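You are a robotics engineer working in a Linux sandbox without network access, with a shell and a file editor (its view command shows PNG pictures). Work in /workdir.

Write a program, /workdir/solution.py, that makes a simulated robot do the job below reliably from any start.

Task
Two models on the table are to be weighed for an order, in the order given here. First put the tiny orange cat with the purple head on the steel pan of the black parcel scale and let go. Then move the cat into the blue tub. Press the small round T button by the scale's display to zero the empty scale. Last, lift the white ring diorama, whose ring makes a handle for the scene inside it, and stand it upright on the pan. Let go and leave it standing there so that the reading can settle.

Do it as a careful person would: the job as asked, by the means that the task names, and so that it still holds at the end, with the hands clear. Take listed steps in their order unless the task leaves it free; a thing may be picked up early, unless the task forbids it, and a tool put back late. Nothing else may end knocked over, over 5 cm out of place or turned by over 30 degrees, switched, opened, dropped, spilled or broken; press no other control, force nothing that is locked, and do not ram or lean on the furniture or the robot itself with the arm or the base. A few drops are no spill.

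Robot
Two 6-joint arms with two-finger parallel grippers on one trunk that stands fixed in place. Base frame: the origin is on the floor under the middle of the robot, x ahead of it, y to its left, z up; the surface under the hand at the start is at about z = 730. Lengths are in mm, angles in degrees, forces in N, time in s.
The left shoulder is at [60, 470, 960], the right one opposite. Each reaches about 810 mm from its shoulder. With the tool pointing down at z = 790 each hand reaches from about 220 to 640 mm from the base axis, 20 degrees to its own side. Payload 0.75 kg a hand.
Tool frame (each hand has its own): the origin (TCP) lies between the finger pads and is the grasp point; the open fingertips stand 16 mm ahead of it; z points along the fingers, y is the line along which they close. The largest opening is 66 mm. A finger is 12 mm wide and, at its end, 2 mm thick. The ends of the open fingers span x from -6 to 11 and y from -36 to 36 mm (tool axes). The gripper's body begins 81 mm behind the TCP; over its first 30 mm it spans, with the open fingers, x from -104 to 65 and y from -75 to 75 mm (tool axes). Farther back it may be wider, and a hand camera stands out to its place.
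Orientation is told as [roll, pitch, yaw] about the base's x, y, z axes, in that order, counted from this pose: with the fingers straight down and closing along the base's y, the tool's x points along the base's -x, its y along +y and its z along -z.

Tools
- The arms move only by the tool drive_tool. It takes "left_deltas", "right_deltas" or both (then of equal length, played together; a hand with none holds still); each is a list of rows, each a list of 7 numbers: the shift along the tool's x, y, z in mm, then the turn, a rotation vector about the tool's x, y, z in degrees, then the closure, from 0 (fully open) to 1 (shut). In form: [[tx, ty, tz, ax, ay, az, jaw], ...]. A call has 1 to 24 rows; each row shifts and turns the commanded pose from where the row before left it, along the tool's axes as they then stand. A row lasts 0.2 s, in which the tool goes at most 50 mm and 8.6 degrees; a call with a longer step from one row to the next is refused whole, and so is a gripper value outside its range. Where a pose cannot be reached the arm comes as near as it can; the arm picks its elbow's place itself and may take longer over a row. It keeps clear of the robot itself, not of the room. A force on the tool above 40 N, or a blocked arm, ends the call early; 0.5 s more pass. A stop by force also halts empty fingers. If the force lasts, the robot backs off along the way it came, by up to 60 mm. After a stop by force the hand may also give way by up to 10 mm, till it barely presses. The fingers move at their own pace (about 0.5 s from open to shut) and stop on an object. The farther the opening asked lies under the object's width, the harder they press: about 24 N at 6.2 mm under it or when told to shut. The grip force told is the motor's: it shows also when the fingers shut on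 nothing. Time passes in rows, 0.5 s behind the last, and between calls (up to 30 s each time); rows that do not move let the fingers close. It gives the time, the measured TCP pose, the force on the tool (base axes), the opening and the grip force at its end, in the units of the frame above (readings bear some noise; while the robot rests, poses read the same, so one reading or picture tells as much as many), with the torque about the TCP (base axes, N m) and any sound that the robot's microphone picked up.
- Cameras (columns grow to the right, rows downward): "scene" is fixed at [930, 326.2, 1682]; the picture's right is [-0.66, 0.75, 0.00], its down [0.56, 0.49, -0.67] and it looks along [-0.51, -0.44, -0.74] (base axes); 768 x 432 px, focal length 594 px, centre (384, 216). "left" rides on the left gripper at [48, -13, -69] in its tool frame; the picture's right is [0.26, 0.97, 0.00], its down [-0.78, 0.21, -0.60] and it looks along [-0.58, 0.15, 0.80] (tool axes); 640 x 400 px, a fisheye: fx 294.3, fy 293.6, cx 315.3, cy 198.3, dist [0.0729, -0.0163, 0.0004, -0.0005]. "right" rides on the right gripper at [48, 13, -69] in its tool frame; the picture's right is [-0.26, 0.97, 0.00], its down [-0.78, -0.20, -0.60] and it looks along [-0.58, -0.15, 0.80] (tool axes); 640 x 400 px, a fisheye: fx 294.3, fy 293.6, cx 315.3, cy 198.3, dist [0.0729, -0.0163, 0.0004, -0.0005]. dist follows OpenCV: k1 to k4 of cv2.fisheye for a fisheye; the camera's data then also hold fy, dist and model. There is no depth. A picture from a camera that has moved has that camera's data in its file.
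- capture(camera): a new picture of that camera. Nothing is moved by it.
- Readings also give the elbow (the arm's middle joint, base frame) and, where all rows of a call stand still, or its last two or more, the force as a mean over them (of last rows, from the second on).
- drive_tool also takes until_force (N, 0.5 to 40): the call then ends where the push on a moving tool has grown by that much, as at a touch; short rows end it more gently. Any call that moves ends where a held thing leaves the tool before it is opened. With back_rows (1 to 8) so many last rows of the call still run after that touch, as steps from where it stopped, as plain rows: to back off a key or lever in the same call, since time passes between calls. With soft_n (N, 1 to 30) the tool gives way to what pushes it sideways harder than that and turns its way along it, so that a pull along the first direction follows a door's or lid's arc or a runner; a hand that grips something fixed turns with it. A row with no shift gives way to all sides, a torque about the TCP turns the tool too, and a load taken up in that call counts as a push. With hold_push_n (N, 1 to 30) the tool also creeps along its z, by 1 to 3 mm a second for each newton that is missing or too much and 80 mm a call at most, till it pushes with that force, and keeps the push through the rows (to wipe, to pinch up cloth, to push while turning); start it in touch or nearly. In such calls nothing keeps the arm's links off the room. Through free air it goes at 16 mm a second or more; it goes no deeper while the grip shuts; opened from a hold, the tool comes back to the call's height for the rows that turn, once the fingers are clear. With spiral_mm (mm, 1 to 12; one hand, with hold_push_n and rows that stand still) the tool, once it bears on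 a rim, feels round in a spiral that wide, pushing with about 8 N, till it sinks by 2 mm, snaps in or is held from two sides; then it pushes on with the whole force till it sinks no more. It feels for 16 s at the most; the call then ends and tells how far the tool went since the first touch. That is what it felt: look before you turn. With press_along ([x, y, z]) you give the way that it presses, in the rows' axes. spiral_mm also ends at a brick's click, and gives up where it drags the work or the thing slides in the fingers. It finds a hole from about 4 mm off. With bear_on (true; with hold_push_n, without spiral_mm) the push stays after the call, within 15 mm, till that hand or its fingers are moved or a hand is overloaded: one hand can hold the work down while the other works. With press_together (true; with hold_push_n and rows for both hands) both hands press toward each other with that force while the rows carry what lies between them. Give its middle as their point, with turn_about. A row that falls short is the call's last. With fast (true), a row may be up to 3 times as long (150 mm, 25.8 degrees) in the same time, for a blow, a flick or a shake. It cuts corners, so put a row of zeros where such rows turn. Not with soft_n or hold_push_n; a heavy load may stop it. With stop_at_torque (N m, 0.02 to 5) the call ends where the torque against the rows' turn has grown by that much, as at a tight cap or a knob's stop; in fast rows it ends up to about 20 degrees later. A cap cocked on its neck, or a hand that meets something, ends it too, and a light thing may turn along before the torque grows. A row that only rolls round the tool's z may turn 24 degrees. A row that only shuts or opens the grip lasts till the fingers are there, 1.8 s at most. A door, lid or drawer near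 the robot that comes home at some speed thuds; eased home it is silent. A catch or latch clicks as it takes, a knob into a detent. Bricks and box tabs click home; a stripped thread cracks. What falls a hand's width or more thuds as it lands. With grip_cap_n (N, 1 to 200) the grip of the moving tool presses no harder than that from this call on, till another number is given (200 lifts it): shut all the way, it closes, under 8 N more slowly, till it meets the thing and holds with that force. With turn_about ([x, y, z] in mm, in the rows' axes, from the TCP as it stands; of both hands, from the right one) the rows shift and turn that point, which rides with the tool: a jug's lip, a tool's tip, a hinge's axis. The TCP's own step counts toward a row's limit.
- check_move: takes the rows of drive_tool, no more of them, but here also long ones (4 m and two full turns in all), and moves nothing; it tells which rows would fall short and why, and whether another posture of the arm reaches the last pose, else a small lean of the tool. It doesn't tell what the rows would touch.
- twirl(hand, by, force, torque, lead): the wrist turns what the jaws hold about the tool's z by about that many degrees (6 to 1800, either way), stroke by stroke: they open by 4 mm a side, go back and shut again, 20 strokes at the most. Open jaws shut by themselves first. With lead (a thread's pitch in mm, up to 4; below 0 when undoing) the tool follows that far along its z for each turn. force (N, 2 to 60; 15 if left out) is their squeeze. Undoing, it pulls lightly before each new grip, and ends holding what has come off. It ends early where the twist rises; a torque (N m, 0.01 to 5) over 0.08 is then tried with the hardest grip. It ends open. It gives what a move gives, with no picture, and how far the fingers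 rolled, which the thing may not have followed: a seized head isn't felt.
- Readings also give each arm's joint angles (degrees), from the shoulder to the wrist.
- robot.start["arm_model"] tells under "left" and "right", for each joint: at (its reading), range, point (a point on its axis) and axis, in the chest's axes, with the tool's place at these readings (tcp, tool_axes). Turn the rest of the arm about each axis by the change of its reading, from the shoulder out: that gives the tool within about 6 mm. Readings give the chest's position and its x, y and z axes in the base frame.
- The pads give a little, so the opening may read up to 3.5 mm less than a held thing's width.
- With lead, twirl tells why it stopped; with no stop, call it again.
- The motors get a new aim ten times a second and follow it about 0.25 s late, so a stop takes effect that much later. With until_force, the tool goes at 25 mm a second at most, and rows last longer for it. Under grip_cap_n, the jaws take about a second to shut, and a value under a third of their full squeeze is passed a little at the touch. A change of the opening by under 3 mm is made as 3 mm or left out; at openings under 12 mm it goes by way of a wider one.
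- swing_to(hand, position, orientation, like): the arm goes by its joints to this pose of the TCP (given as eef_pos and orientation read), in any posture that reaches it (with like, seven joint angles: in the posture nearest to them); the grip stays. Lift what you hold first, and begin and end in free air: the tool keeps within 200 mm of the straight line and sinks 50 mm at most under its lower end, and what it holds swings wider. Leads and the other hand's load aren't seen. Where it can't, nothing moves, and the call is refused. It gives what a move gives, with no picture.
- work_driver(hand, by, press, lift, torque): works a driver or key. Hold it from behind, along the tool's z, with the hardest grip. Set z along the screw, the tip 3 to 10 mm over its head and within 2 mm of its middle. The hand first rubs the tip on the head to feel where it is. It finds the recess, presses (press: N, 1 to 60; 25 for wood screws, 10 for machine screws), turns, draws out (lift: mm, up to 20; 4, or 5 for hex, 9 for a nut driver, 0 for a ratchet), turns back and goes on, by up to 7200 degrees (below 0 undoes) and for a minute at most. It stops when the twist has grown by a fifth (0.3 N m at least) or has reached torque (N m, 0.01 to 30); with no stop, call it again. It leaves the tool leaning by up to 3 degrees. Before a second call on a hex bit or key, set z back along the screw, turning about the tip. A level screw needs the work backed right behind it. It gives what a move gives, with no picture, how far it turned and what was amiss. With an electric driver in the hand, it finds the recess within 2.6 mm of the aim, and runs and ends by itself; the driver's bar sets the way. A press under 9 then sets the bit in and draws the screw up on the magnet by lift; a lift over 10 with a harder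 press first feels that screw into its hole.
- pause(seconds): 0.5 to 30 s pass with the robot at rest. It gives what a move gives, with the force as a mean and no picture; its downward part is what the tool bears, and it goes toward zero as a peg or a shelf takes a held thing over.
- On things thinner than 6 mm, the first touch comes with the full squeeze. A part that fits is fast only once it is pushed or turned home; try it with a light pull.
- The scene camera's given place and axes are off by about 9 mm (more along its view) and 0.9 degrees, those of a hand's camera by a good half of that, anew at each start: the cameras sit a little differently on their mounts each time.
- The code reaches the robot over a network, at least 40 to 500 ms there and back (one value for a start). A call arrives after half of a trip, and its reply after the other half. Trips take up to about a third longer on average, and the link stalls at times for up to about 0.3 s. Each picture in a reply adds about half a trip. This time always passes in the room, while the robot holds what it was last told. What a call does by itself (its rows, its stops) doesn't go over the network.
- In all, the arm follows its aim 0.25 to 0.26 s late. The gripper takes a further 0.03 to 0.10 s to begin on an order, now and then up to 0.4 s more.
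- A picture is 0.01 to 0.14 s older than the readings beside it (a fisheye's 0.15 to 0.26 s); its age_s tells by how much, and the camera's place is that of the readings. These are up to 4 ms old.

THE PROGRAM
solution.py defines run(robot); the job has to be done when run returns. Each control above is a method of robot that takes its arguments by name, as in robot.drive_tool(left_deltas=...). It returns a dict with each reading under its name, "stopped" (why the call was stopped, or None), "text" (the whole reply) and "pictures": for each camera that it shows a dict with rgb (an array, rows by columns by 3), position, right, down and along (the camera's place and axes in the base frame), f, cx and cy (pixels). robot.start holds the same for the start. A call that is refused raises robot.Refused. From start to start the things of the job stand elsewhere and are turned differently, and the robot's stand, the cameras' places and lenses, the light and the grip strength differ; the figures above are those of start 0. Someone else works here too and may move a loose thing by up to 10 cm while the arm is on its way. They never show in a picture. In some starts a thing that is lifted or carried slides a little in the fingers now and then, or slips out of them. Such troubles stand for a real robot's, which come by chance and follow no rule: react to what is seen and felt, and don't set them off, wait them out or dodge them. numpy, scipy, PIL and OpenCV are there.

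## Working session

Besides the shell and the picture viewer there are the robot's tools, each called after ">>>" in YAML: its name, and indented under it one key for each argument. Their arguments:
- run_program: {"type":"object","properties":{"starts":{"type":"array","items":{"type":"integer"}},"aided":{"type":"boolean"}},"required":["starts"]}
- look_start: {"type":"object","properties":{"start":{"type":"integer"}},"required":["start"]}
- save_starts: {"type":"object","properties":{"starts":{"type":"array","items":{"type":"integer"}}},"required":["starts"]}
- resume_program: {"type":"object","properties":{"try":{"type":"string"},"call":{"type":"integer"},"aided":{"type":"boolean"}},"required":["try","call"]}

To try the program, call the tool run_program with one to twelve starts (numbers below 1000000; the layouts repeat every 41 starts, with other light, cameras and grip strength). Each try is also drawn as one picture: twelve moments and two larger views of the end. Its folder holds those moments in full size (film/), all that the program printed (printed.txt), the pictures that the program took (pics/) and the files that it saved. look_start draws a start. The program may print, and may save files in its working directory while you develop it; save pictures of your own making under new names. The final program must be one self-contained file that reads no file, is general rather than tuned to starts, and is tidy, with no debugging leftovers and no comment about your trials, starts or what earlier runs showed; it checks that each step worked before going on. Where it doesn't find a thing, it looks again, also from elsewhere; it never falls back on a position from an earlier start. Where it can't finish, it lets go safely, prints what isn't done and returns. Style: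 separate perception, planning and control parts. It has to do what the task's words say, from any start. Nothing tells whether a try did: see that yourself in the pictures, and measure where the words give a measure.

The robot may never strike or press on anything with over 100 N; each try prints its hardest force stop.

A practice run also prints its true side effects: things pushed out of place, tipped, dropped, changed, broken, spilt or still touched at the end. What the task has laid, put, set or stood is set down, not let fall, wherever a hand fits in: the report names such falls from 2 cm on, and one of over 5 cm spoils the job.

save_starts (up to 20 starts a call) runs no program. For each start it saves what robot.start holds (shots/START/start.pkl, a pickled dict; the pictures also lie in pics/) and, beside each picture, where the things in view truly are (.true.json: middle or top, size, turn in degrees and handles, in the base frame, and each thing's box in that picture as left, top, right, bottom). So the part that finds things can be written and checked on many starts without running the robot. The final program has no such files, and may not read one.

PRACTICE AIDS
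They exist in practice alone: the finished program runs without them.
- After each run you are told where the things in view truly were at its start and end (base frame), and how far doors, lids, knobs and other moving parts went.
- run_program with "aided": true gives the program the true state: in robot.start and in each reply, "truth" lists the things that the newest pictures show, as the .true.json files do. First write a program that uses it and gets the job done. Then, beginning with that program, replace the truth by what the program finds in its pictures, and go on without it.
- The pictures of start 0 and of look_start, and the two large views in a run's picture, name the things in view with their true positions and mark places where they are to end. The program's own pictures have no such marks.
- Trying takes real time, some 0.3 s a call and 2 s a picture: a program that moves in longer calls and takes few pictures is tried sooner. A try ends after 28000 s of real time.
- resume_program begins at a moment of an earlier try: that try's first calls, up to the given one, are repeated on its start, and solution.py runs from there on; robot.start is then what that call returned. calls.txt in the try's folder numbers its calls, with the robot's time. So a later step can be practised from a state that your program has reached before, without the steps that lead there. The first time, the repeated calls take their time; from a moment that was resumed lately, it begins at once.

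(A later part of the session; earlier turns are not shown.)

View /workdir/dev/a.png

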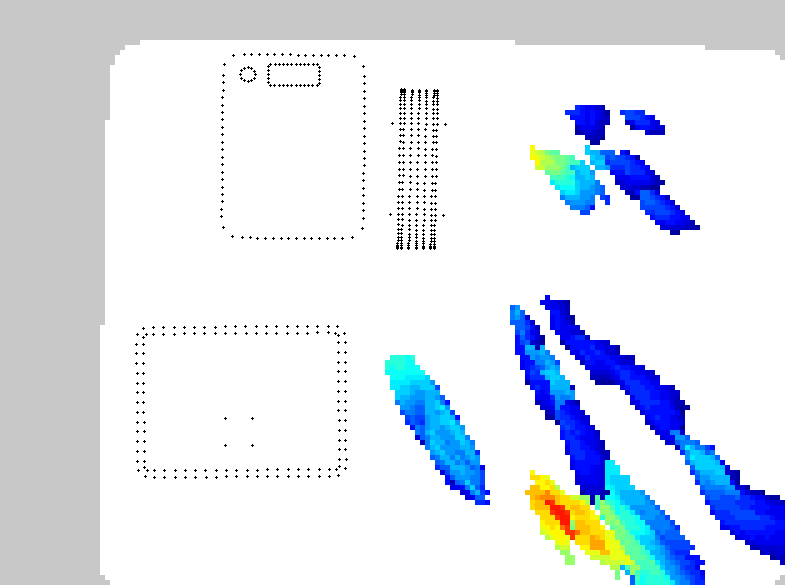

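```bash
cd /workdir && ls -la dev/a.png && cat dev/k9.py
```

```text
-rw-r--r-- 1 agent agent 30476 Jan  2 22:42 dev/a.png
# replay perception up to a call, with the map built when the run built it; draw the map
from rp import *
import pickle,re
def upto(d,call):
    g=pictures(load('runs/'+d));S,arms=next(g)
    plans={int(m[1]) for m in re.finditer(r'\[(\d+) t\d+\] (pick_up|set_down|press)',open('runs/'+d+'/notes.txt').read())}
    was=None
    for i,P,held,T in g:
        if i>call: break
        if was and not held: S.forget(was[0])
        was=held
        S.digest(P,held and Load(BY_BELLY if held[0]=="cat" else BY_BAND,*held[1:]))
        if plans and i>=min(plans): S.mapped_ground()
    return S,arms
def draw(S):
    G=S.mapped_ground();c=G.clutter_gap<0;h=np.where(c.any(2),c.shape[2]-np.argmax(c[:,:,::-1],2),0)
    im=cv2.applyColorMap((h*7).astype(np.uint8),cv2.COLORMAP_JET);im[h==0]=255;im[(h==0)&(G.table_gap>0)]=200
    im=cv2.resize(im,None,fx=5,fy=5,interpolation=cv2.INTER_NEAREST)
    for k,p in S.places().items():
        for a in p.apply(HULLS[k]): u=((a-G.CORNER)/G.CELL+.5)*5;cv2.circle(im,(int(u[1]),int(u[0])),1,(0,0,0),-1)
    return im
if __name__=='__main__':
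    d,c=sys.argv[1].split(':');S,arms=upto(d,int(c));pickle.dump((S,{h:(a.chain,a.q,a.opening) for h,a in arms.items()}),open('dev/S.pkl','wb'));cv2.imwrite('dev/a.png',draw(S))
```

>>> run_program:
  starts: [85,88,90,94,97,98,100,102,104,106,109,110]

```text
start 85: the program ran to its end; ended at 409 s after 184 calls; force stops 0; side effects: none; picture: runs/012_start85/film.png
truly, at the start (base frame, mm): model cat middle [276.0, 252.0, 750.0], turned 88.0 degrees; parcel scale pan top [388.0, -170.0, 748.0], turned -90.0 degrees; sorting tub middle [644.0, -279.0, 770.0], turned 98.0 degrees; parcel scale tare button middle [284.0, -225.0, 749.0], slid to -0.0 (shut 0.0, open 2.0); ring diorama middle [398.0, 12.0, 829.0], turned 164.0 degrees; model mushroom middle [415.0, 173.0, 761.0], turned -105.0 degrees; model turtle middle [336.0, 192.0, 738.0], turned -121.0 degrees; model penguin middle [335.0, 250.0, 747.0], turned -144.0 degrees; model frog middle [400.0, 240.0, 745.0], turned -142.0 degrees; model crystal middle [445.0, 279.0, 751.0], turned -139.0 degrees; parcel scale middle [370.0, -170.0, 739.0], turned -90.0 degrees; first jointed lizard sixth link middle [560.0, 152.0, 735.0], turned to -14.0 degrees (shut -30.0, open 30.0); second jointed lizard sixth link middle [595.0, 120.0, 735.0], turned to -14.0 degrees (shut -30.0, open 30.0); first jointed lizard fifth link middle [588.0, 164.0, 736.0], turned to -22.0 degrees (shut -30.0, open 30.0); second jointed lizard fifth link middle [622.0, 121.0, 735.0], turned to -22.0 degrees (shut -30.0, open 30.0); first jointed lizard fourth link middle [610.0, 183.0, 736.0], turned to -16.0 degrees (shut -30.0, open 30.0)
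truly, at the end (base frame, mm): model cat middle [618.0, -265.0, 754.0], turned 160.0 degrees; parcel scale pan top [388.0, -170.0, 748.0], turned -90.0 degrees; sorting tub middle [644.0, -279.0, 770.0], turned 98.0 degrees; parcel scale tare button middle [284.0, -225.0, 749.0], slid to -0.0 (shut 0.0, open 2.0); ring diorama middle [390.0, -177.0, 847.0], turned 120.0 degrees; model penguin middle [335.0, 250.0, 747.0], turned -144.0 degrees; model frog middle [400.0, 240.0, 745.0], turned -142.0 degrees; model turtle middle [336.0, 192.0, 738.0], turned -121.0 degrees; model mushroom middle [415.0, 173.0, 761.0], turned -105.0 degrees; parcel scale middle [370.0, -170.0, 739.0], turned -90.0 degrees
truly, parts that move: parcel scale tare button slides from 0 (shut) to 2 (open) mm: -0 at the start, -0 to 2 on the way, -0 at the end; first jointed lizard sixth link turns from -30 (shut) to 30 (open) degrees: -14 at the start, -14 to -14 on the way, -14 at the end; second jointed lizard sixth link turns from -30 (shut) to 30 (open) degrees: -14 at the start, -14 to -14 on the way, -14 at the end; first jointed lizard fifth link turns from -30 (shut) to 30 (open) degrees: -22 at the start, -22 to -22 on the way, -22 at the end; second jointed lizard fifth link turns from -30 (shut) to 30 (open) degrees: -22 at the start, -22 to -22 on the way, -22 at the end; first jointed lizard fourth link turns from -30 (shut) to 30 (open) degrees: -16 at the start, -16 to -16 on the way, -16 at the end; first jointed lizard second link turns from -30 (shut) to 30 (open) degrees: 18 at the start, 18 to 18 on the way, 18 at the end; first jointed lizard third link turns from -30 (shut) to 30 (open) degrees: 8 at the start, 8 to 8 on the way, 8 at the end
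calls 184, pictures 54, t 409, real 667

start 88: the program ran to its end; ended at 386 s after 176 calls; force stops 0; side effects: none; picture: runs/012_start88/film.png
truly, at the start (base frame, mm): model cat middle [344.0, 42.0, 750.0], turned -176.0 degrees; parcel scale pan top [438.0, -170.0, 748.0], turned -90.0 degrees; sorting tub middle [758.0, -293.0, 770.0], turned 90.0 degrees; parcel scale tare button middle [334.0, -225.0, 749.0], slid to -0.0 (shut 0.0, open 2.0); ring diorama middle [482.0, 44.0, 829.0], turned -11.0 degrees; model mushroom middle [465.0, 173.0, 761.0], turned -105.0 degrees; model turtle middle [386.0, 192.0, 738.0], turned -121.0 degrees; parcel scale middle [420.0, -170.0, 739.0], turned -90.0 degrees; model penguin middle [385.0, 250.0, 747.0], turned -144.0 degrees; model frog middle [450.0, 240.0, 745.0], turned -142.0 degrees; model crystal middle [495.0, 279.0, 751.0], turned -139.0 degrees; first jointed lizard sixth link middle [610.0, 152.0, 735.0], turned to -14.0 degrees (shut -30.0, open 30.0); second jointed lizard sixth link middle [645.0, 120.0, 735.0], turned to -14.0 degrees (shut -30.0, open 30.0); first jointed lizard fifth link middle [638.0, 164.0, 736.0], turned to -22.0 degrees (shut -30.0, open 30.0); second jointed lizard fifth link middle [672.0, 121.0, 735.0], turned to -22.0 degrees (shut -30.0, open 30.0); first jointed lizard fourth link middle [660.0, 183.0, 736.0], turned to -16.0 degrees (shut -30.0, open 30.0)
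truly, at the end (base frame, mm): model cat middle [709.0, -290.0, 754.0], turned 150.0 degrees; parcel scale pan top [438.0, -170.0, 748.0], turned -90.0 degrees; sorting tub middle [759.0, -293.0, 770.0], turned 90.0 degrees; parcel scale tare button middle [334.0, -225.0, 749.0], slid to -0.0 (shut 0.0, open 2.0); ring diorama middle [439.0, -161.0, 847.0], turned -50.0 degrees; model penguin middle [385.0, 250.0, 747.0], turned -144.0 degrees; model crystal middle [495.0, 279.0, 751.0], turned -139.0 degrees; model frog middle [450.0, 240.0, 745.0], turned -142.0 degrees; model turtle middle [386.0, 192.0, 738.0], turned -121.0 degrees; model mushroom middle [465.0, 173.0, 761.0], turned -105.0 degrees; parcel scale middle [420.0, -170.0, 739.0], turned -90.0 degrees
truly, parts that move: parcel scale tare button slides from 0 (shut) to 2 (open) mm: -0 at the start, -0 to 2 on the way, -0 at the end; first jointed lizard sixth link turns from -30 (shut) to 30 (open) degrees: -14 at the start, -14 to -14 on the way, -14 at the end; second jointed lizard sixth link turns from -30 (shut) to 30 (open) degrees: -14 at the start, -14 to -14 on the way, -14 at the end; first jointed lizard fifth link turns from -30 (shut) to 30 (open) degrees: -22 at the start, -22 to -22 on the way, -22 at the end; second jointed lizard fifth link turns from -30 (shut) to 30 (open) degrees: -22 at the start, -22 to -22 on the way, -22 at the end; first jointed lizard fourth link turns from -30 (shut) to 30 (open) degrees: -16 at the start, -16 to -16 on the way, -16 at the end; first jointed lizard third link turns from -30 (shut) to 30 (open) degrees: 8 at the start, 8 to 8 on the way, 8 at the end; first jointed lizard second link turns from -30 (shut) to 30 (open) degrees: 18 at the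 start, 18 to 18 on the way, 18 at the end
calls 176, pictures 52, t 386, real 641

start 90: the program ran to its end; ended at 398 s after 195 calls; force stops 0; side effects: none; picture: runs/012_start90/film.png
truly, at the start (base frame, mm): model cat middle [276.0, 14.0, 750.0], turned 74.0 degrees; parcel scale pan top [388.0, -170.0, 748.0], turned -90.0 degrees; sorting tub middle [660.0, -246.0, 770.0], turned -180.0 degrees; parcel scale tare button middle [284.0, -225.0, 749.0], slid to -0.0 (shut 0.0, open 2.0); ring diorama middle [441.0, 44.0, 829.0], turned -22.0 degrees; model mushroom middle [415.0, 173.0, 761.0], turned -105.0 degrees; model turtle middle [336.0, 192.0, 738.0], turned -121.0 degrees; parcel scale middle [370.0, -170.0, 739.0], turned -90.0 degrees; model frog middle [400.0, 240.0, 745.0], turned -142.0 degrees; model penguin middle [335.0, 250.0, 747.0], turned -144.0 degrees; first jointed lizard sixth link middle [560.0, 152.0, 735.0], turned to -14.0 degrees (shut -30.0, open 30.0); second jointed lizard sixth link middle [595.0, 120.0, 735.0], turned to -14.0 degrees (shut -30.0, open 30.0); model crystal middle [445.0, 279.0, 751.0], turned -139.0 degrees; first jointed lizard fifth link middle [588.0, 164.0, 736.0], turned to -22.0 degrees (shut -30.0, open 30.0); second jointed lizard fifth link middle [622.0, 121.0, 735.0], turned to -22.0 degrees (shut -30.0, open 30.0); first jointed lizard fourth link middle [610.0, 183.0, 736.0], turned to -16.0 degrees (shut -30.0, open 30.0)
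truly, at the end (base frame, mm): model cat middle [695.0, -249.0, 754.0], turned -47.0 degrees; parcel scale pan top [388.0, -170.0, 748.0], turned -90.0 degrees; sorting tub middle [657.0, -247.0, 770.0], turned 180.0 degrees; parcel scale tare button middle [284.0, -225.0, 749.0], slid to -0.0 (shut 0.0, open 2.0); ring diorama middle [379.0, -163.0, 847.0], turned -70.0 degrees; model penguin middle [335.0, 250.0, 747.0], turned -144.0 degrees; parcel scale middle [370.0, -170.0, 739.0], turned -90.0 degrees
truly, parts that move: parcel scale tare button slides from 0 (shut) to 2 (open) mm: -0 at the start, -0 to 2 on the way, -0 at the end; first jointed lizard sixth link turns from -30 (shut) to 30 (open) degrees: -14 at the start, -14 to -14 on the way, -14 at the end; second jointed lizard sixth link turns from -30 (shut) to 30 (open) degrees: -14 at the start, -14 to -14 on the way, -14 at the end; first jointed lizard fifth link turns from -30 (shut) to 30 (open) degrees: -22 at the start, -22 to -22 on the way, -22 at the end; second jointed lizard fifth link turns from -30 (shut) to 30 (open) degrees: -22 at the start, -22 to -22 on the way, -22 at the end; first jointed lizard fourth link turns from -30 (shut) to 30 (open) degrees: -16 at the start, -16 to -16 on the way, -16 at the end; first jointed lizard third link turns from -30 (shut) to 30 (open) degrees: 8 at the start, 8 to 8 on the way, 8 at the end; first jointed lizard second link turns from -30 (shut) to 30 (open) degrees: 18 at the start, 18 to 18 on the way, 18 at the end
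calls 195, pictures 57, t 398, real 659

start 94: the program ran to its end; ended at 424 s after 172 calls; force stops 0; side effects: none; picture: runs/012_start94/film.png
truly, at the start (base frame, mm): model cat middle [282.0, 12.0, 750.0], turned 108.0 degrees; parcel scale pan top [388.0, -170.0, 748.0], turned -90.0 degrees; sorting tub middle [681.0, -281.0, 770.0], turned 93.0 degrees; parcel scale tare button middle [284.0, -225.0, 749.0], slid to -0.0 (shut 0.0, open 2.0); ring diorama middle [492.0, 2.0, 829.0], turned 173.0 degrees; model mushroom middle [415.0, 173.0, 761.0], turned -105.0 degrees; model turtle middle [336.0, 192.0, 738.0], turned -121.0 degrees; model frog middle [400.0, 240.0, 745.0], turned -142.0 degrees; model penguin middle [335.0, 250.0, 747.0], turned -144.0 degrees; parcel scale middle [370.0, -170.0, 739.0], turned -90.0 degrees; first jointed lizard sixth link middle [560.0, 152.0, 735.0], turned to -14.0 degrees (shut -30.0, open 30.0); model crystal middle [445.0, 279.0, 751.0], turned -139.0 degrees; second jointed lizard sixth link middle [595.0, 120.0, 735.0], turned to -14.0 degrees (shut -30.0, open 30.0); first jointed lizard fifth link middle [588.0, 164.0, 736.0], turned to -22.0 degrees (shut -30.0, open 30.0); second jointed lizard fifth link middle [622.0, 121.0, 735.0], turned to -22.0 degrees (shut -30.0, open 30.0); first jointed lizard fourth link middle [610.0, 183.0, 736.0], turned to -16.0 degrees (shut -30.0, open 30.0)
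truly, at the end (base frame, mm): model cat middle [666.0, -298.0, 754.0], turned 159.0 degrees; parcel scale pan top [388.0, -170.0, 748.0], turned -90.0 degrees; sorting tub middle [681.0, -281.0, 770.0], turned 93.0 degrees; parcel scale tare button middle [284.0, -225.0, 749.0], slid to -0.0 (shut 0.0, open 2.0); ring diorama middle [387.0, -172.0, 847.0], turned 119.0 degrees; model crystal middle [445.0, 279.0, 751.0], turned -139.0 degrees; model penguin middle [335.0, 250.0, 747.0], turned -144.0 degrees; model frog middle [400.0, 240.0, 745.0], turned -142.0 degrees; model turtle middle [336.0, 192.0, 738.0], turned -121.0 degrees; model mushroom middle [415.0, 173.0, 761.0], turned -105.0 degrees; parcel scale middle [370.0, -170.0, 739.0], turned -90.0 degrees
truly, parts that move: parcel scale tare button slides from 0 (shut) to 2 (open) mm: -0 at the start, -0 to 2 on the way, -0 at the end; first jointed lizard sixth link turns from -30 (shut) to 30 (open) degrees: -14 at the start, -14 to -14 on the way, -14 at the end; second jointed lizard sixth link turns from -30 (shut) to 30 (open) degrees: -14 at the start, -14 to -14 on the way, -14 at the end; first jointed lizard fifth link turns from -30 (shut) to 30 (open) degrees: -22 at the start, -22 to -22 on the way, -22 at the end; second jointed lizard fifth link turns from -30 (shut) to 30 (open) degrees: -22 at the start, -22 to -22 on the way, -22 at the end; first jointed lizard fourth link turns from -30 (shut) to 30 (open) degrees: -16 at the start, -16 to -16 on the way, -16 at the end; first jointed lizard second link turns from -30 (shut) to 30 (open) degrees: 18 at the start, 18 to 18 on the way, 18 at the end; first jointed lizard third link turns from -30 (shut) to 30 (open) degrees: 8 at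 the start, 8 to 8 on the way, 8 at the end
calls 172, pictures 52, t 424, real 681

start 97: the program ran to its end; ended at 511 s after 211 calls; force stops 0; side effects: none; picture: runs/012_start97/film.png
truly, at the start (base frame, mm): model cat middle [276.0, 57.0, 750.0], turned 82.0 degrees; parcel scale pan top [388.0, -220.0, 748.0], turned -90.0 degrees; sorting tub middle [683.0, -310.0, 770.0], turned 134.0 degrees; parcel scale tare button middle [284.0, -275.0, 749.0], slid to -0.0 (shut 0.0, open 2.0); ring diorama middle [454.0, -22.0, 829.0], turned -76.0 degrees; model mushroom middle [415.0, 123.0, 761.0], turned -105.0 degrees; model turtle middle [336.0, 142.0, 738.0], turned -121.0 degrees; model penguin middle [335.0, 200.0, 747.0], turned -144.0 degrees; model frog middle [400.0, 190.0, 745.0], turned -142.0 degrees; model crystal middle [445.0, 229.0, 751.0], turned -139.0 degrees; first jointed lizard sixth link middle [560.0, 102.0, 735.0], turned to -14.0 degrees (shut -30.0, open 30.0); parcel scale middle [370.0, -220.0, 739.0], turned -90.0 degrees; second jointed lizard sixth link middle [595.0, 70.0, 735.0], turned to -14.0 degrees (shut -30.0, open 30.0); first jointed lizard fifth link middle [588.0, 114.0, 736.0], turned to -22.0 degrees (shut -30.0, open 30.0); second jointed lizard fifth link middle [622.0, 71.0, 735.0], turned to -22.0 degrees (shut -30.0, open 30.0); first jointed lizard fourth link middle [610.0, 133.0, 736.0], turned to -16.0 degrees (shut -30.0, open 30.0)
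truly, at the end (base frame, mm): model cat middle [676.0, -340.0, 754.0], turned -107.0 degrees; parcel scale pan top [388.0, -220.0, 748.0], turned -90.0 degrees; sorting tub middle [683.0, -310.0, 770.0], turned 134.0 degrees; parcel scale tare button middle [284.0, -275.0, 749.0], slid to -0.0 (shut 0.0, open 2.0); ring diorama middle [387.0, -220.0, 847.0], turned -10.0 degrees; model crystal middle [445.0, 229.0, 751.0], turned -139.0 degrees; parcel scale middle [370.0, -220.0, 739.0], turned -90.0 degrees; model penguin middle [335.0, 200.0, 747.0], turned -144.0 degrees; model frog middle [400.0, 190.0, 745.0], turned -142.0 degrees; model turtle middle [336.0, 142.0, 738.0], turned -121.0 degrees; model mushroom middle [415.0, 123.0, 761.0], turned -105.0 degrees
truly, parts that move: parcel scale tare button slides from 0 (shut) to 2 (open) mm: -0 at the start, -0 to 2 on the way, -0 at the end; first jointed lizard sixth link turns from -30 (shut) to 30 (open) degrees: -14 at the start, -14 to -14 on the way, -14 at the end; second jointed lizard sixth link turns from -30 (shut) to 30 (open) degrees: -14 at the start, -14 to -14 on the way, -14 at the end; first jointed lizard fifth link turns from -30 (shut) to 30 (open) degrees: -22 at the start, -22 to -22 on the way, -22 at the end; second jointed lizard fifth link turns from -30 (shut) to 30 (open) degrees: -22 at the start, -22 to -22 on the way, -22 at the end; first jointed lizard fourth link turns from -30 (shut) to 30 (open) degrees: -16 at the start, -16 to -16 on the way, -16 at the end; first jointed lizard second link turns from -30 (shut) to 30 (open) degrees: 18 at the start, 18 to 18 on the way, 18 at the end; first jointed lizard first link turns from -30 (shut) to 30 (open) degrees: 14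 at the start, 14 to 14 on the way, 14 at the end
Trying again: the cat is not between the fingers
calls 211, pictures 62, t 510, real 795

start 98: the program ran to its end; ended at 385 s after 179 calls; force stops 0; side effects: none; picture: runs/012_start98/film.png
truly, at the start (base frame, mm): model cat middle [429.0, 113.0, 750.0], turned 98.0 degrees; parcel scale pan top [438.0, -170.0, 748.0], turned -90.0 degrees; sorting tub middle [677.0, -242.0, 770.0], turned -179.0 degrees; parcel scale tare button middle [334.0, -225.0, 749.0], slid to -0.0 (shut 0.0, open 2.0); ring diorama middle [514.0, 11.0, 829.0], turned -179.0 degrees; model mushroom middle [465.0, 173.0, 761.0], turned -105.0 degrees; model turtle middle [386.0, 192.0, 738.0], turned -121.0 degrees; model penguin middle [385.0, 250.0, 747.0], turned -144.0 degrees; model frog middle [450.0, 240.0, 745.0], turned -142.0 degrees; model crystal middle [495.0, 279.0, 751.0], turned -139.0 degrees; parcel scale middle [420.0, -170.0, 739.0], turned -90.0 degrees; first jointed lizard sixth link middle [610.0, 152.0, 735.0], turned to -14.0 degrees (shut -30.0, open 30.0); first jointed lizard fifth link middle [638.0, 164.0, 736.0], turned to -22.0 degrees (shut -30.0, open 30.0); second jointed lizard sixth link middle [645.0, 120.0, 735.0], turned to -14.0 degrees (shut -30.0, open 30.0); first jointed lizard fourth link middle [660.0, 183.0, 736.0], turned to -16.0 degrees (shut -30.0, open 30.0); second jointed lizard fifth link middle [672.0, 121.0, 735.0], turned to -22.0 degrees (shut -30.0, open 30.0)
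truly, at the end (base frame, mm): model cat middle [718.0, -240.0, 754.0], turned -80.0 degrees; parcel scale pan top [438.0, -170.0, 748.0], turned -90.0 degrees; sorting tub middle [678.0, -242.0, 770.0], turned -179.0 degrees; parcel scale tare button middle [334.0, -225.0, 749.0], slid to -0.0 (shut 0.0, open 2.0); ring diorama middle [437.0, -172.0, 847.0], turned 129.0 degrees; model penguin middle [385.0, 250.0, 747.0], turned -144.0 degrees; model crystal middle [495.0, 279.0, 751.0], turned -139.0 degrees; model frog middle [450.0, 240.0, 745.0], turned -142.0 degrees; model turtle middle [386.0, 192.0, 738.0], turned -121.0 degrees; model mushroom middle [465.0, 173.0, 761.0], turned -105.0 degrees; parcel scale middle [420.0, -170.0, 739.0], turned -90.0 degrees
truly, parts that move: parcel scale tare button slides from 0 (shut) to 2 (open) mm: -0 at the start, -0 to 2 on the way, -0 at the end; first jointed lizard sixth link turns from -30 (shut) to 30 (open) degrees: -14 at the start, -14 to -14 on the way, -14 at the end; first jointed lizard fifth link turns from -30 (shut) to 30 (open) degrees: -22 at the start, -22 to -22 on the way, -22 at the end; second jointed lizard sixth link turns from -30 (shut) to 30 (open) degrees: -14 at the start, -14 to -14 on the way, -14 at the end; first jointed lizard fourth link turns from -30 (shut) to 30 (open) degrees: -16 at the start, -16 to -16 on the way, -16 at the end; second jointed lizard fifth link turns from -30 (shut) to 30 (open) degrees: -22 at the start, -22 to -22 on the way, -22 at the end; second jointed lizard fourth link turns from -30 (shut) to 30 (open) degrees: -16 at the start, -16 to -16 on the way, -16 at the end; first jointed lizard third link turns from -30 (shut) to 30 (open) degrees: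 8 at the start, 8 to 8 on the way, 8 at the end
Trying again: the tub is not where it was
calls 179, pictures 50, t 385, real 626

start 100: the program ran to its end; ended at 410 s after 171 calls; force stops 0; side effects: none; picture: runs/012_start100/film.png
truly, at the start (base frame, mm): model cat middle [271.0, 160.0, 750.0], turned -113.0 degrees; parcel scale pan top [388.0, -170.0, 748.0], turned -90.0 degrees; sorting tub middle [619.0, -242.0, 770.0], turned 7.0 degrees; parcel scale tare button middle [284.0, -225.0, 749.0], slid to -0.0 (shut 0.0, open 2.0); ring diorama middle [358.0, 15.0, 829.0], turned -159.0 degrees; model mushroom middle [415.0, 173.0, 761.0], turned -105.0 degrees; model turtle middle [336.0, 192.0, 738.0], turned -121.0 degrees; parcel scale middle [370.0, -170.0, 739.0], turned -90.0 degrees; model frog middle [400.0, 240.0, 745.0], turned -142.0 degrees; model penguin middle [335.0, 250.0, 747.0], turned -144.0 degrees; first jointed lizard sixth link middle [560.0, 152.0, 735.0], turned to -14.0 degrees (shut -30.0, open 30.0); model crystal middle [445.0, 279.0, 751.0], turned -139.0 degrees; second jointed lizard sixth link middle [595.0, 120.0, 735.0], turned to -14.0 degrees (shut -30.0, open 30.0); first jointed lizard fifth link middle [588.0, 164.0, 736.0], turned to -22.0 degrees (shut -30.0, open 30.0); second jointed lizard fifth link middle [622.0, 121.0, 735.0], turned to -22.0 degrees (shut -30.0, open 30.0); first jointed lizard fourth link middle [610.0, 183.0, 736.0], turned to -16.0 degrees (shut -30.0, open 30.0)
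truly, at the end (base frame, mm): model cat middle [638.0, -241.0, 754.0], turned -77.0 degrees; parcel scale pan top [388.0, -170.0, 748.0], turned -90.0 degrees; sorting tub middle [619.0, -242.0, 770.0], turned 7.0 degrees; parcel scale tare button middle [284.0, -225.0, 749.0], slid to -0.0 (shut 0.0, open 2.0); ring diorama middle [388.0, -168.0, 847.0], turned 80.0 degrees; model penguin middle [335.0, 250.0, 747.0], turned -144.0 degrees; model turtle middle [336.0, 192.0, 738.0], turned -121.0 degrees; model mushroom middle [415.0, 173.0, 761.0], turned -105.0 degrees; parcel scale middle [370.0, -170.0, 739.0], turned -90.0 degrees
truly, parts that move: parcel scale tare button slides from 0 (shut) to 2 (open) mm: -0 at the start, -0 to 2 on the way, -0 at the end; first jointed lizard sixth link turns from -30 (shut) to 30 (open) degrees: -14 at the start, -14 to -14 on the way, -14 at the end; second jointed lizard sixth link turns from -30 (shut) to 30 (open) degrees: -14 at the start, -14 to -14 on the way, -14 at the end; first jointed lizard fifth link turns from -30 (shut) to 30 (open) degrees: -22 at the start, -22 to -22 on the way, -22 at the end; second jointed lizard fifth link turns from -30 (shut) to 30 (open) degrees: -22 at the start, -22 to -22 on the way, -22 at the end; first jointed lizard fourth link turns from -30 (shut) to 30 (open) degrees: -16 at the start, -16 to -16 on the way, -16 at the end; first jointed lizard second link turns from -30 (shut) to 30 (open) degrees: 18 at the start, 18 to 18 on the way, 18 at the end; first jointed lizard third link turns from -30 (shut) to 30 (open) degrees: 8 at the start, 8 to 8 on the way, 8 at the end
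calls 171, pictures 51, t 410, real 698

start 102: the program ran to its end; ended at 452 s after 176 calls; force stops 0; side effects: none; picture: runs/012_start102/film.png
truly, at the start (base frame, mm): model cat middle [270.0, 2.0, 750.0], turned 101.0 degrees; parcel scale pan top [388.0, -220.0, 748.0], turned -90.0 degrees; sorting tub middle [731.0, -304.0, 770.0], turned -136.0 degrees; parcel scale tare button middle [284.0, -275.0, 749.0], slid to -0.0 (shut 0.0, open 2.0); ring diorama middle [489.0, -36.0, 829.0], turned -141.0 degrees; model mushroom middle [415.0, 123.0, 761.0], turned -105.0 degrees; model turtle middle [336.0, 142.0, 738.0], turned -121.0 degrees; model penguin middle [335.0, 200.0, 747.0], turned -144.0 degrees; model frog middle [400.0, 190.0, 745.0], turned -142.0 degrees; parcel scale middle [370.0, -220.0, 739.0], turned -90.0 degrees; model crystal middle [445.0, 229.0, 751.0], turned -139.0 degrees; first jointed lizard sixth link middle [560.0, 102.0, 735.0], turned to -14.0 degrees (shut -30.0, open 30.0); second jointed lizard sixth link middle [595.0, 70.0, 735.0], turned to -14.0 degrees (shut -30.0, open 30.0); first jointed lizard fifth link middle [588.0, 114.0, 736.0], turned to -22.0 degrees (shut -30.0, open 30.0)
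truly, at the end (base frame, mm): model cat middle [689.0, -284.0, 754.0], turned -45.0 degrees; parcel scale pan top [388.0, -220.0, 748.0], turned -90.0 degrees; sorting tub middle [731.0, -304.0, 770.0], turned -136.0 degrees; parcel scale tare button middle [284.0, -275.0, 749.0], slid to -0.0 (shut 0.0, open 2.0); ring diorama middle [389.0, -224.0, 847.0], turned 100.0 degrees; parcel scale middle [370.0, -220.0, 739.0], turned -90.0 degrees; model crystal middle [445.0, 229.0, 751.0], turned -139.0 degrees; model penguin middle [335.0, 200.0, 747.0], turned -144.0 degrees; model frog middle [400.0, 190.0, 745.0], turned -142.0 degrees; model turtle middle [336.0, 142.0, 738.0], turned -121.0 degrees; model mushroom middle [415.0, 123.0, 761.0], turned -105.0 degrees
truly, parts that move: parcel scale tare button slides from 0 (shut) to 2 (open) mm: -0 at the start, -0 to 2 on the way, -0 at the end; first jointed lizard sixth link turns from -30 (shut) to 30 (open) degrees: -14 at the start, -14 to -14 on the way, -14 at the end; second jointed lizard sixth link turns from -30 (shut) to 30 (open) degrees: -14 at the start, -14 to -14 on the way, -14 at the end; first jointed lizard fifth link turns from -30 (shut) to 30 (open) degrees: -22 at the start, -22 to -22 on the way, -22 at the end; first jointed lizard second link turns from -30 (shut) to 30 (open) degrees: 18 at the start, 18 to 18 on the way, 18 at the end; first jointed lizard third link turns from -30 (shut) to 30 (open) degrees: 8 at the start, 8 to 8 on the way, 8 at the end; first jointed lizard fourth link turns from -30 (shut) to 30 (open) degrees: -16 at the start, -16 to -16 on the way, -16 at the end; second jointed lizard fifth link turns from -30 (shut) to 30 (open) degrees: -22 at the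 start, -22 to -22 on the way, -22 at the end
calls 176, pictures 52, t 451, real 716

start 104: the program ran to its end; ended at 491 s after 223 calls; force stops 0; side effects: none; picture: runs/012_start104/film.png
truly, at the start (base frame, mm): model cat middle [319.0, 135.0, 750.0], turned -118.0 degrees; parcel scale pan top [438.0, -220.0, 748.0], turned -90.0 degrees; sorting tub middle [736.0, -299.0, 770.0], turned 38.0 degrees; parcel scale tare button middle [334.0, -275.0, 749.0], slid to -0.0 (shut 0.0, open 2.0); ring diorama middle [492.0, -34.0, 829.0], turned -43.0 degrees; model mushroom middle [465.0, 123.0, 761.0], turned -105.0 degrees; model turtle middle [386.0, 142.0, 738.0], turned -121.0 degrees; parcel scale middle [420.0, -220.0, 739.0], turned -90.0 degrees; model penguin middle [385.0, 200.0, 747.0], turned -144.0 degrees; model frog middle [450.0, 190.0, 745.0], turned -142.0 degrees; model crystal middle [495.0, 229.0, 751.0], turned -139.0 degrees; first jointed lizard sixth link middle [610.0, 102.0, 735.0], turned to -14.0 degrees (shut -30.0, open 30.0); second jointed lizard sixth link middle [645.0, 70.0, 735.0], turned to -14.0 degrees (shut -30.0, open 30.0); first jointed lizard fifth link middle [638.0, 114.0, 736.0], turned to -22.0 degrees (shut -30.0, open 30.0); first jointed lizard fourth link middle [660.0, 133.0, 736.0], turned to -16.0 degrees (shut -30.0, open 30.0); second jointed lizard fifth link middle [672.0, 71.0, 735.0], turned to -22.0 degrees (shut -30.0, open 30.0)
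truly, at the end (base frame, mm): model cat middle [701.0, -271.0, 754.0], turned -39.0 degrees; sorting tub middle [736.0, -299.0, 770.0], turned 38.0 degrees; parcel scale tare button middle [334.0, -275.0, 749.0], slid to -0.0 (shut 0.0, open 2.0); ring diorama middle [440.0, -221.0, 847.0], turned -129.0 degrees; parcel scale middle [420.0, -220.0, 739.0], turned -90.0 degrees; model penguin middle [385.0, 200.0, 747.0], turned -144.0 degrees; model crystal middle [495.0, 229.0, 751.0], turned -139.0 degrees; model frog middle [450.0, 190.0, 745.0], turned -142.0 degrees; model turtle middle [386.0, 142.0, 738.0], turned -121.0 degrees; model mushroom middle [465.0, 123.0, 761.0], turned -105.0 degrees
truly, parts that move: parcel scale tare button slides from 0 (shut) to 2 (open) mm: -0 at the start, -0 to 2 on the way, -0 at the end; first jointed lizard sixth link turns from -30 (shut) to 30 (open) degrees: -14 at the start, -14 to -14 on the way, -14 at the end; second jointed lizard sixth link turns from -30 (shut) to 30 (open) degrees: -14 at the start, -14 to -14 on the way, -14 at the end; first jointed lizard fifth link turns from -30 (shut) to 30 (open) degrees: -22 at the start, -22 to -22 on the way, -22 at the end; first jointed lizard fourth link turns from -30 (shut) to 30 (open) degrees: -16 at the start, -16 to -16 on the way, -16 at the end; second jointed lizard fifth link turns from -30 (shut) to 30 (open) degrees: -22 at the start, -22 to -22 on the way, -22 at the end; first jointed lizard second link turns from -30 (shut) to 30 (open) degrees: 18 at the start, 18 to 18 on the way, 18 at the end; first jointed lizard third link turns from -30 (shut) to 30 (open) degrees: 8 at the start, 8 to 8 on the way, 8 at the end
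calls 223, pictures 71, t 491, real 811

start 106: the program ran to its end; ended at 489 s after 219 calls; force stops 0; side effects: none; picture: runs/012_start106/film.png
truly, at the start (base frame, mm): model cat middle [435.0, 114.0, 750.0], turned 77.0 degrees; parcel scale pan top [438.0, -170.0, 748.0], turned -90.0 degrees; sorting tub middle [734.0, -226.0, 770.0], turned -43.0 degrees; parcel scale tare button middle [334.0, -225.0, 749.0], slid to -0.0 (shut 0.0, open 2.0); ring diorama middle [511.0, 23.0, 829.0], turned -9.0 degrees; model turtle middle [386.0, 192.0, 738.0], turned -121.0 degrees; model mushroom middle [465.0, 173.0, 761.0], turned -105.0 degrees; model penguin middle [385.0, 250.0, 747.0], turned -144.0 degrees; parcel scale middle [420.0, -170.0, 739.0], turned -90.0 degrees; model frog middle [450.0, 240.0, 745.0], turned -142.0 degrees; model crystal middle [495.0, 279.0, 751.0], turned -139.0 degrees
truly, at the end (base frame, mm): model cat middle [722.0, -244.0, 754.0], turned -87.0 degrees; parcel scale pan top [438.0, -170.0, 748.0], turned -90.0 degrees; sorting tub middle [734.0, -226.0, 770.0], turned -43.0 degrees; parcel scale tare button middle [334.0, -225.0, 749.0], slid to -0.0 (shut 0.0, open 2.0); ring diorama middle [441.0, -168.0, 847.0], turned -51.0 degrees; model penguin middle [385.0, 250.0, 747.0], turned -144.0 degrees; model crystal middle [495.0, 279.0, 751.0], turned -139.0 degrees; model frog middle [450.0, 240.0, 745.0], turned -142.0 degrees; model turtle middle [386.0, 192.0, 738.0], turned -121.0 degrees; model mushroom middle [465.0, 173.0, 761.0], turned -105.0 degrees; parcel scale middle [420.0, -170.0, 739.0], turned -90.0 degrees
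truly, parts that move: parcel scale tare button slides from 0 (shut) to 2 (open) mm: -0 at the start, -0 to 2 on the way, -0 at the end; second jointed lizard sixth link turns from -30 (shut) to 30 (open) degrees: -14 at the start, -14 to -14 on the way, -14 at the end; first jointed lizard sixth link turns from -30 (shut) to 30 (open) degrees: -14 at the start, -14 to -14 on the way, -14 at the end; first jointed lizard fifth link turns from -30 (shut) to 30 (open) degrees: -22 at the start, -22 to -22 on the way, -22 at the end; first jointed lizard fourth link turns from -30 (shut) to 30 (open) degrees: -16 at the start, -16 to -16 on the way, -16 at the end; first jointed lizard third link turns from -30 (shut) to 30 (open) degrees: 8 at the start, 8 to 8 on the way, 8 at the end; first jointed lizard second link turns from -30 (shut) to 30 (open) degrees: 18 at the start, 18 to 18 on the way, 18 at the end; second jointed lizard fifth link turns from -30 (shut) to 30 (open) degrees: -22 at the start, -22 to -22 on the way, -22 at the end
calls 219, pictures 63, t 489, real 792

start 109: the program ran to its end; ended at 468 s after 199 calls; force stops 0; side effects: none; picture: runs/012_start109/film.png
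truly, at the start (base frame, mm): model cat middle [411.0, 94.0, 750.0], turned -177.0 degrees; parcel scale pan top [438.0, -170.0, 748.0], turned -90.0 degrees; sorting tub middle [708.0, -244.0, 770.0], turned 121.0 degrees; parcel scale tare button middle [334.0, -225.0, 749.0], slid to -0.0 (shut 0.0, open 2.0); ring diorama middle [535.0, 4.0, 829.0], turned -169.0 degrees; model mushroom middle [465.0, 173.0, 761.0], turned -105.0 degrees; model turtle middle [386.0, 192.0, 738.0], turned -121.0 degrees; model penguin middle [385.0, 250.0, 747.0], turned -144.0 degrees; parcel scale middle [420.0, -170.0, 739.0], turned -90.0 degrees; model frog middle [450.0, 240.0, 745.0], turned -142.0 degrees; model crystal middle [495.0, 279.0, 751.0], turned -139.0 degrees; first jointed lizard sixth link middle [610.0, 152.0, 735.0], turned to -14.0 degrees (shut -30.0, open 30.0); second jointed lizard sixth link middle [645.0, 120.0, 735.0], turned to -14.0 degrees (shut -30.0, open 30.0); first jointed lizard fifth link middle [638.0, 164.0, 736.0], turned to -22.0 degrees (shut -30.0, open 30.0); second jointed lizard fifth link middle [672.0, 121.0, 735.0], turned to -22.0 degrees (shut -30.0, open 30.0); first jointed lizard fourth link middle [660.0, 183.0, 736.0], turned to -16.0 degrees (shut -30.0, open 30.0)
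truly, at the end (base frame, mm): model cat middle [703.0, -274.0, 754.0], turned -58.0 degrees; parcel scale pan top [438.0, -170.0, 748.0], turned -90.0 degrees; sorting tub middle [708.0, -244.0, 770.0], turned 121.0 degrees; parcel scale tare button middle [334.0, -225.0, 749.0], slid to -0.0 (shut 0.0, open 2.0); ring diorama middle [437.0, -172.0, 847.0], turned 120.0 degrees; model penguin middle [385.0, 250.0, 747.0], turned -144.0 degrees; model crystal middle [495.0, 279.0, 751.0], turned -139.0 degrees; model frog middle [450.0, 240.0, 745.0], turned -142.0 degrees; model turtle middle [386.0, 192.0, 738.0], turned -121.0 degrees; model mushroom middle [465.0, 173.0, 761.0], turned -105.0 degrees; parcel scale middle [420.0, -170.0, 739.0], turned -90.0 degrees
truly, parts that move: parcel scale tare button slides from 0 (shut) to 2 (open) mm: -0 at the start, -0 to 2 on the way, -0 at the end; first jointed lizard sixth link turns from -30 (shut) to 30 (open) degrees: -14 at the start, -14 to -14 on the way, -14 at the end; second jointed lizard sixth link turns from -30 (shut) to 30 (open) degrees: -14 at the start, -14 to -14 on the way, -14 at the end; first jointed lizard fifth link turns from -30 (shut) to 30 (open) degrees: -22 at the start, -22 to -22 on the way, -22 at the end; second jointed lizard fifth link turns from -30 (shut) to 30 (open) degrees: -22 at the start, -22 to -22 on the way, -22 at the end; first jointed lizard fourth link turns from -30 (shut) to 30 (open) degrees: -16 at the start, -16 to -16 on the way, -16 at the end; first jointed lizard third link turns from -30 (shut) to 30 (open) degrees: 8 at the start, 8 to 8 on the way, 8 at the end; first jointed lizard second link turns from -30 (shut) to 30 (open) degrees: 18 at the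 start, 18 to 18 on the way, 18 at the end
calls 199, pictures 58, t 468, real 732

start 110: the program ran to its end; ended at 490 s after 219 calls; force stops 0; side effects: none; picture: runs/012_start110/film.png
truly, at the start (base frame, mm): model cat middle [326.0, 154.0, 750.0], turned -174.0 degrees; parcel scale pan top [438.0, -170.0, 748.0], turned -90.0 degrees; sorting tub middle [676.0, -191.0, 770.0], turned -93.0 degrees; parcel scale tare button middle [334.0, -225.0, 749.0], slid to -0.0 (shut 0.0, open 2.0); ring diorama middle [560.0, 22.0, 829.0], turned -34.0 degrees; parcel scale middle [420.0, -170.0, 739.0], turned -90.0 degrees; model turtle middle [386.0, 192.0, 738.0], turned -121.0 degrees; model mushroom middle [465.0, 173.0, 761.0], turned -105.0 degrees; model penguin middle [385.0, 250.0, 747.0], turned -144.0 degrees; model frog middle [450.0, 240.0, 745.0], turned -142.0 degrees; model crystal middle [495.0, 279.0, 751.0], turned -139.0 degrees
truly, at the end (base frame, mm): model cat middle [678.0, -154.0, 754.0], turned -31.0 degrees; parcel scale pan top [438.0, -170.0, 748.0], turned -90.0 degrees; sorting tub middle [676.0, -191.0, 770.0], turned -93.0 degrees; parcel scale tare button middle [334.0, -225.0, 749.0], slid to -0.0 (shut 0.0, open 2.0); ring diorama middle [439.0, -171.0, 847.0], turned -150.0 degrees; model turtle middle [386.0, 192.0, 738.0], turned -121.0 degrees; model mushroom middle [465.0, 173.0, 761.0], turned -105.0 degrees; parcel scale middle [420.0, -170.0, 739.0], turned -90.0 degrees
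truly, parts that move: parcel scale tare button slides from 0 (shut) to 2 (open) mm: -0 at the start, -0 to 2 on the way, -0 at the end; first jointed lizard sixth link turns from -30 (shut) to 30 (open) degrees: -14 at the start, -14 to -14 on the way, -14 at the end; first jointed lizard fifth link turns from -30 (shut) to 30 (open) degrees: -22 at the start, -22 to -22 on the way, -22 at the end; first jointed lizard fourth link turns from -30 (shut) to 30 (open) degrees: -16 at the start, -16 to -16 on the way, -16 at the end; first jointed lizard third link turns from -30 (shut) to 30 (open) degrees: 8 at the start, 8 to 8 on the way, 8 at the end; first jointed lizard second link turns from -30 (shut) to 30 (open) degrees: 18 at the start, 18 to 18 on the way, 18 at the end; second jointed lizard sixth link turns from -30 (shut) to 30 (open) degrees: -14 at the start, -14 to -14 on the way, -14 at the end; second jointed lizard fifth link turns from -30 (shut) to 30 (open) degrees: -22 at the start, -22 to -22 on the way, -22 at the end
calls 219, pictures 68, t 490, real 814
```

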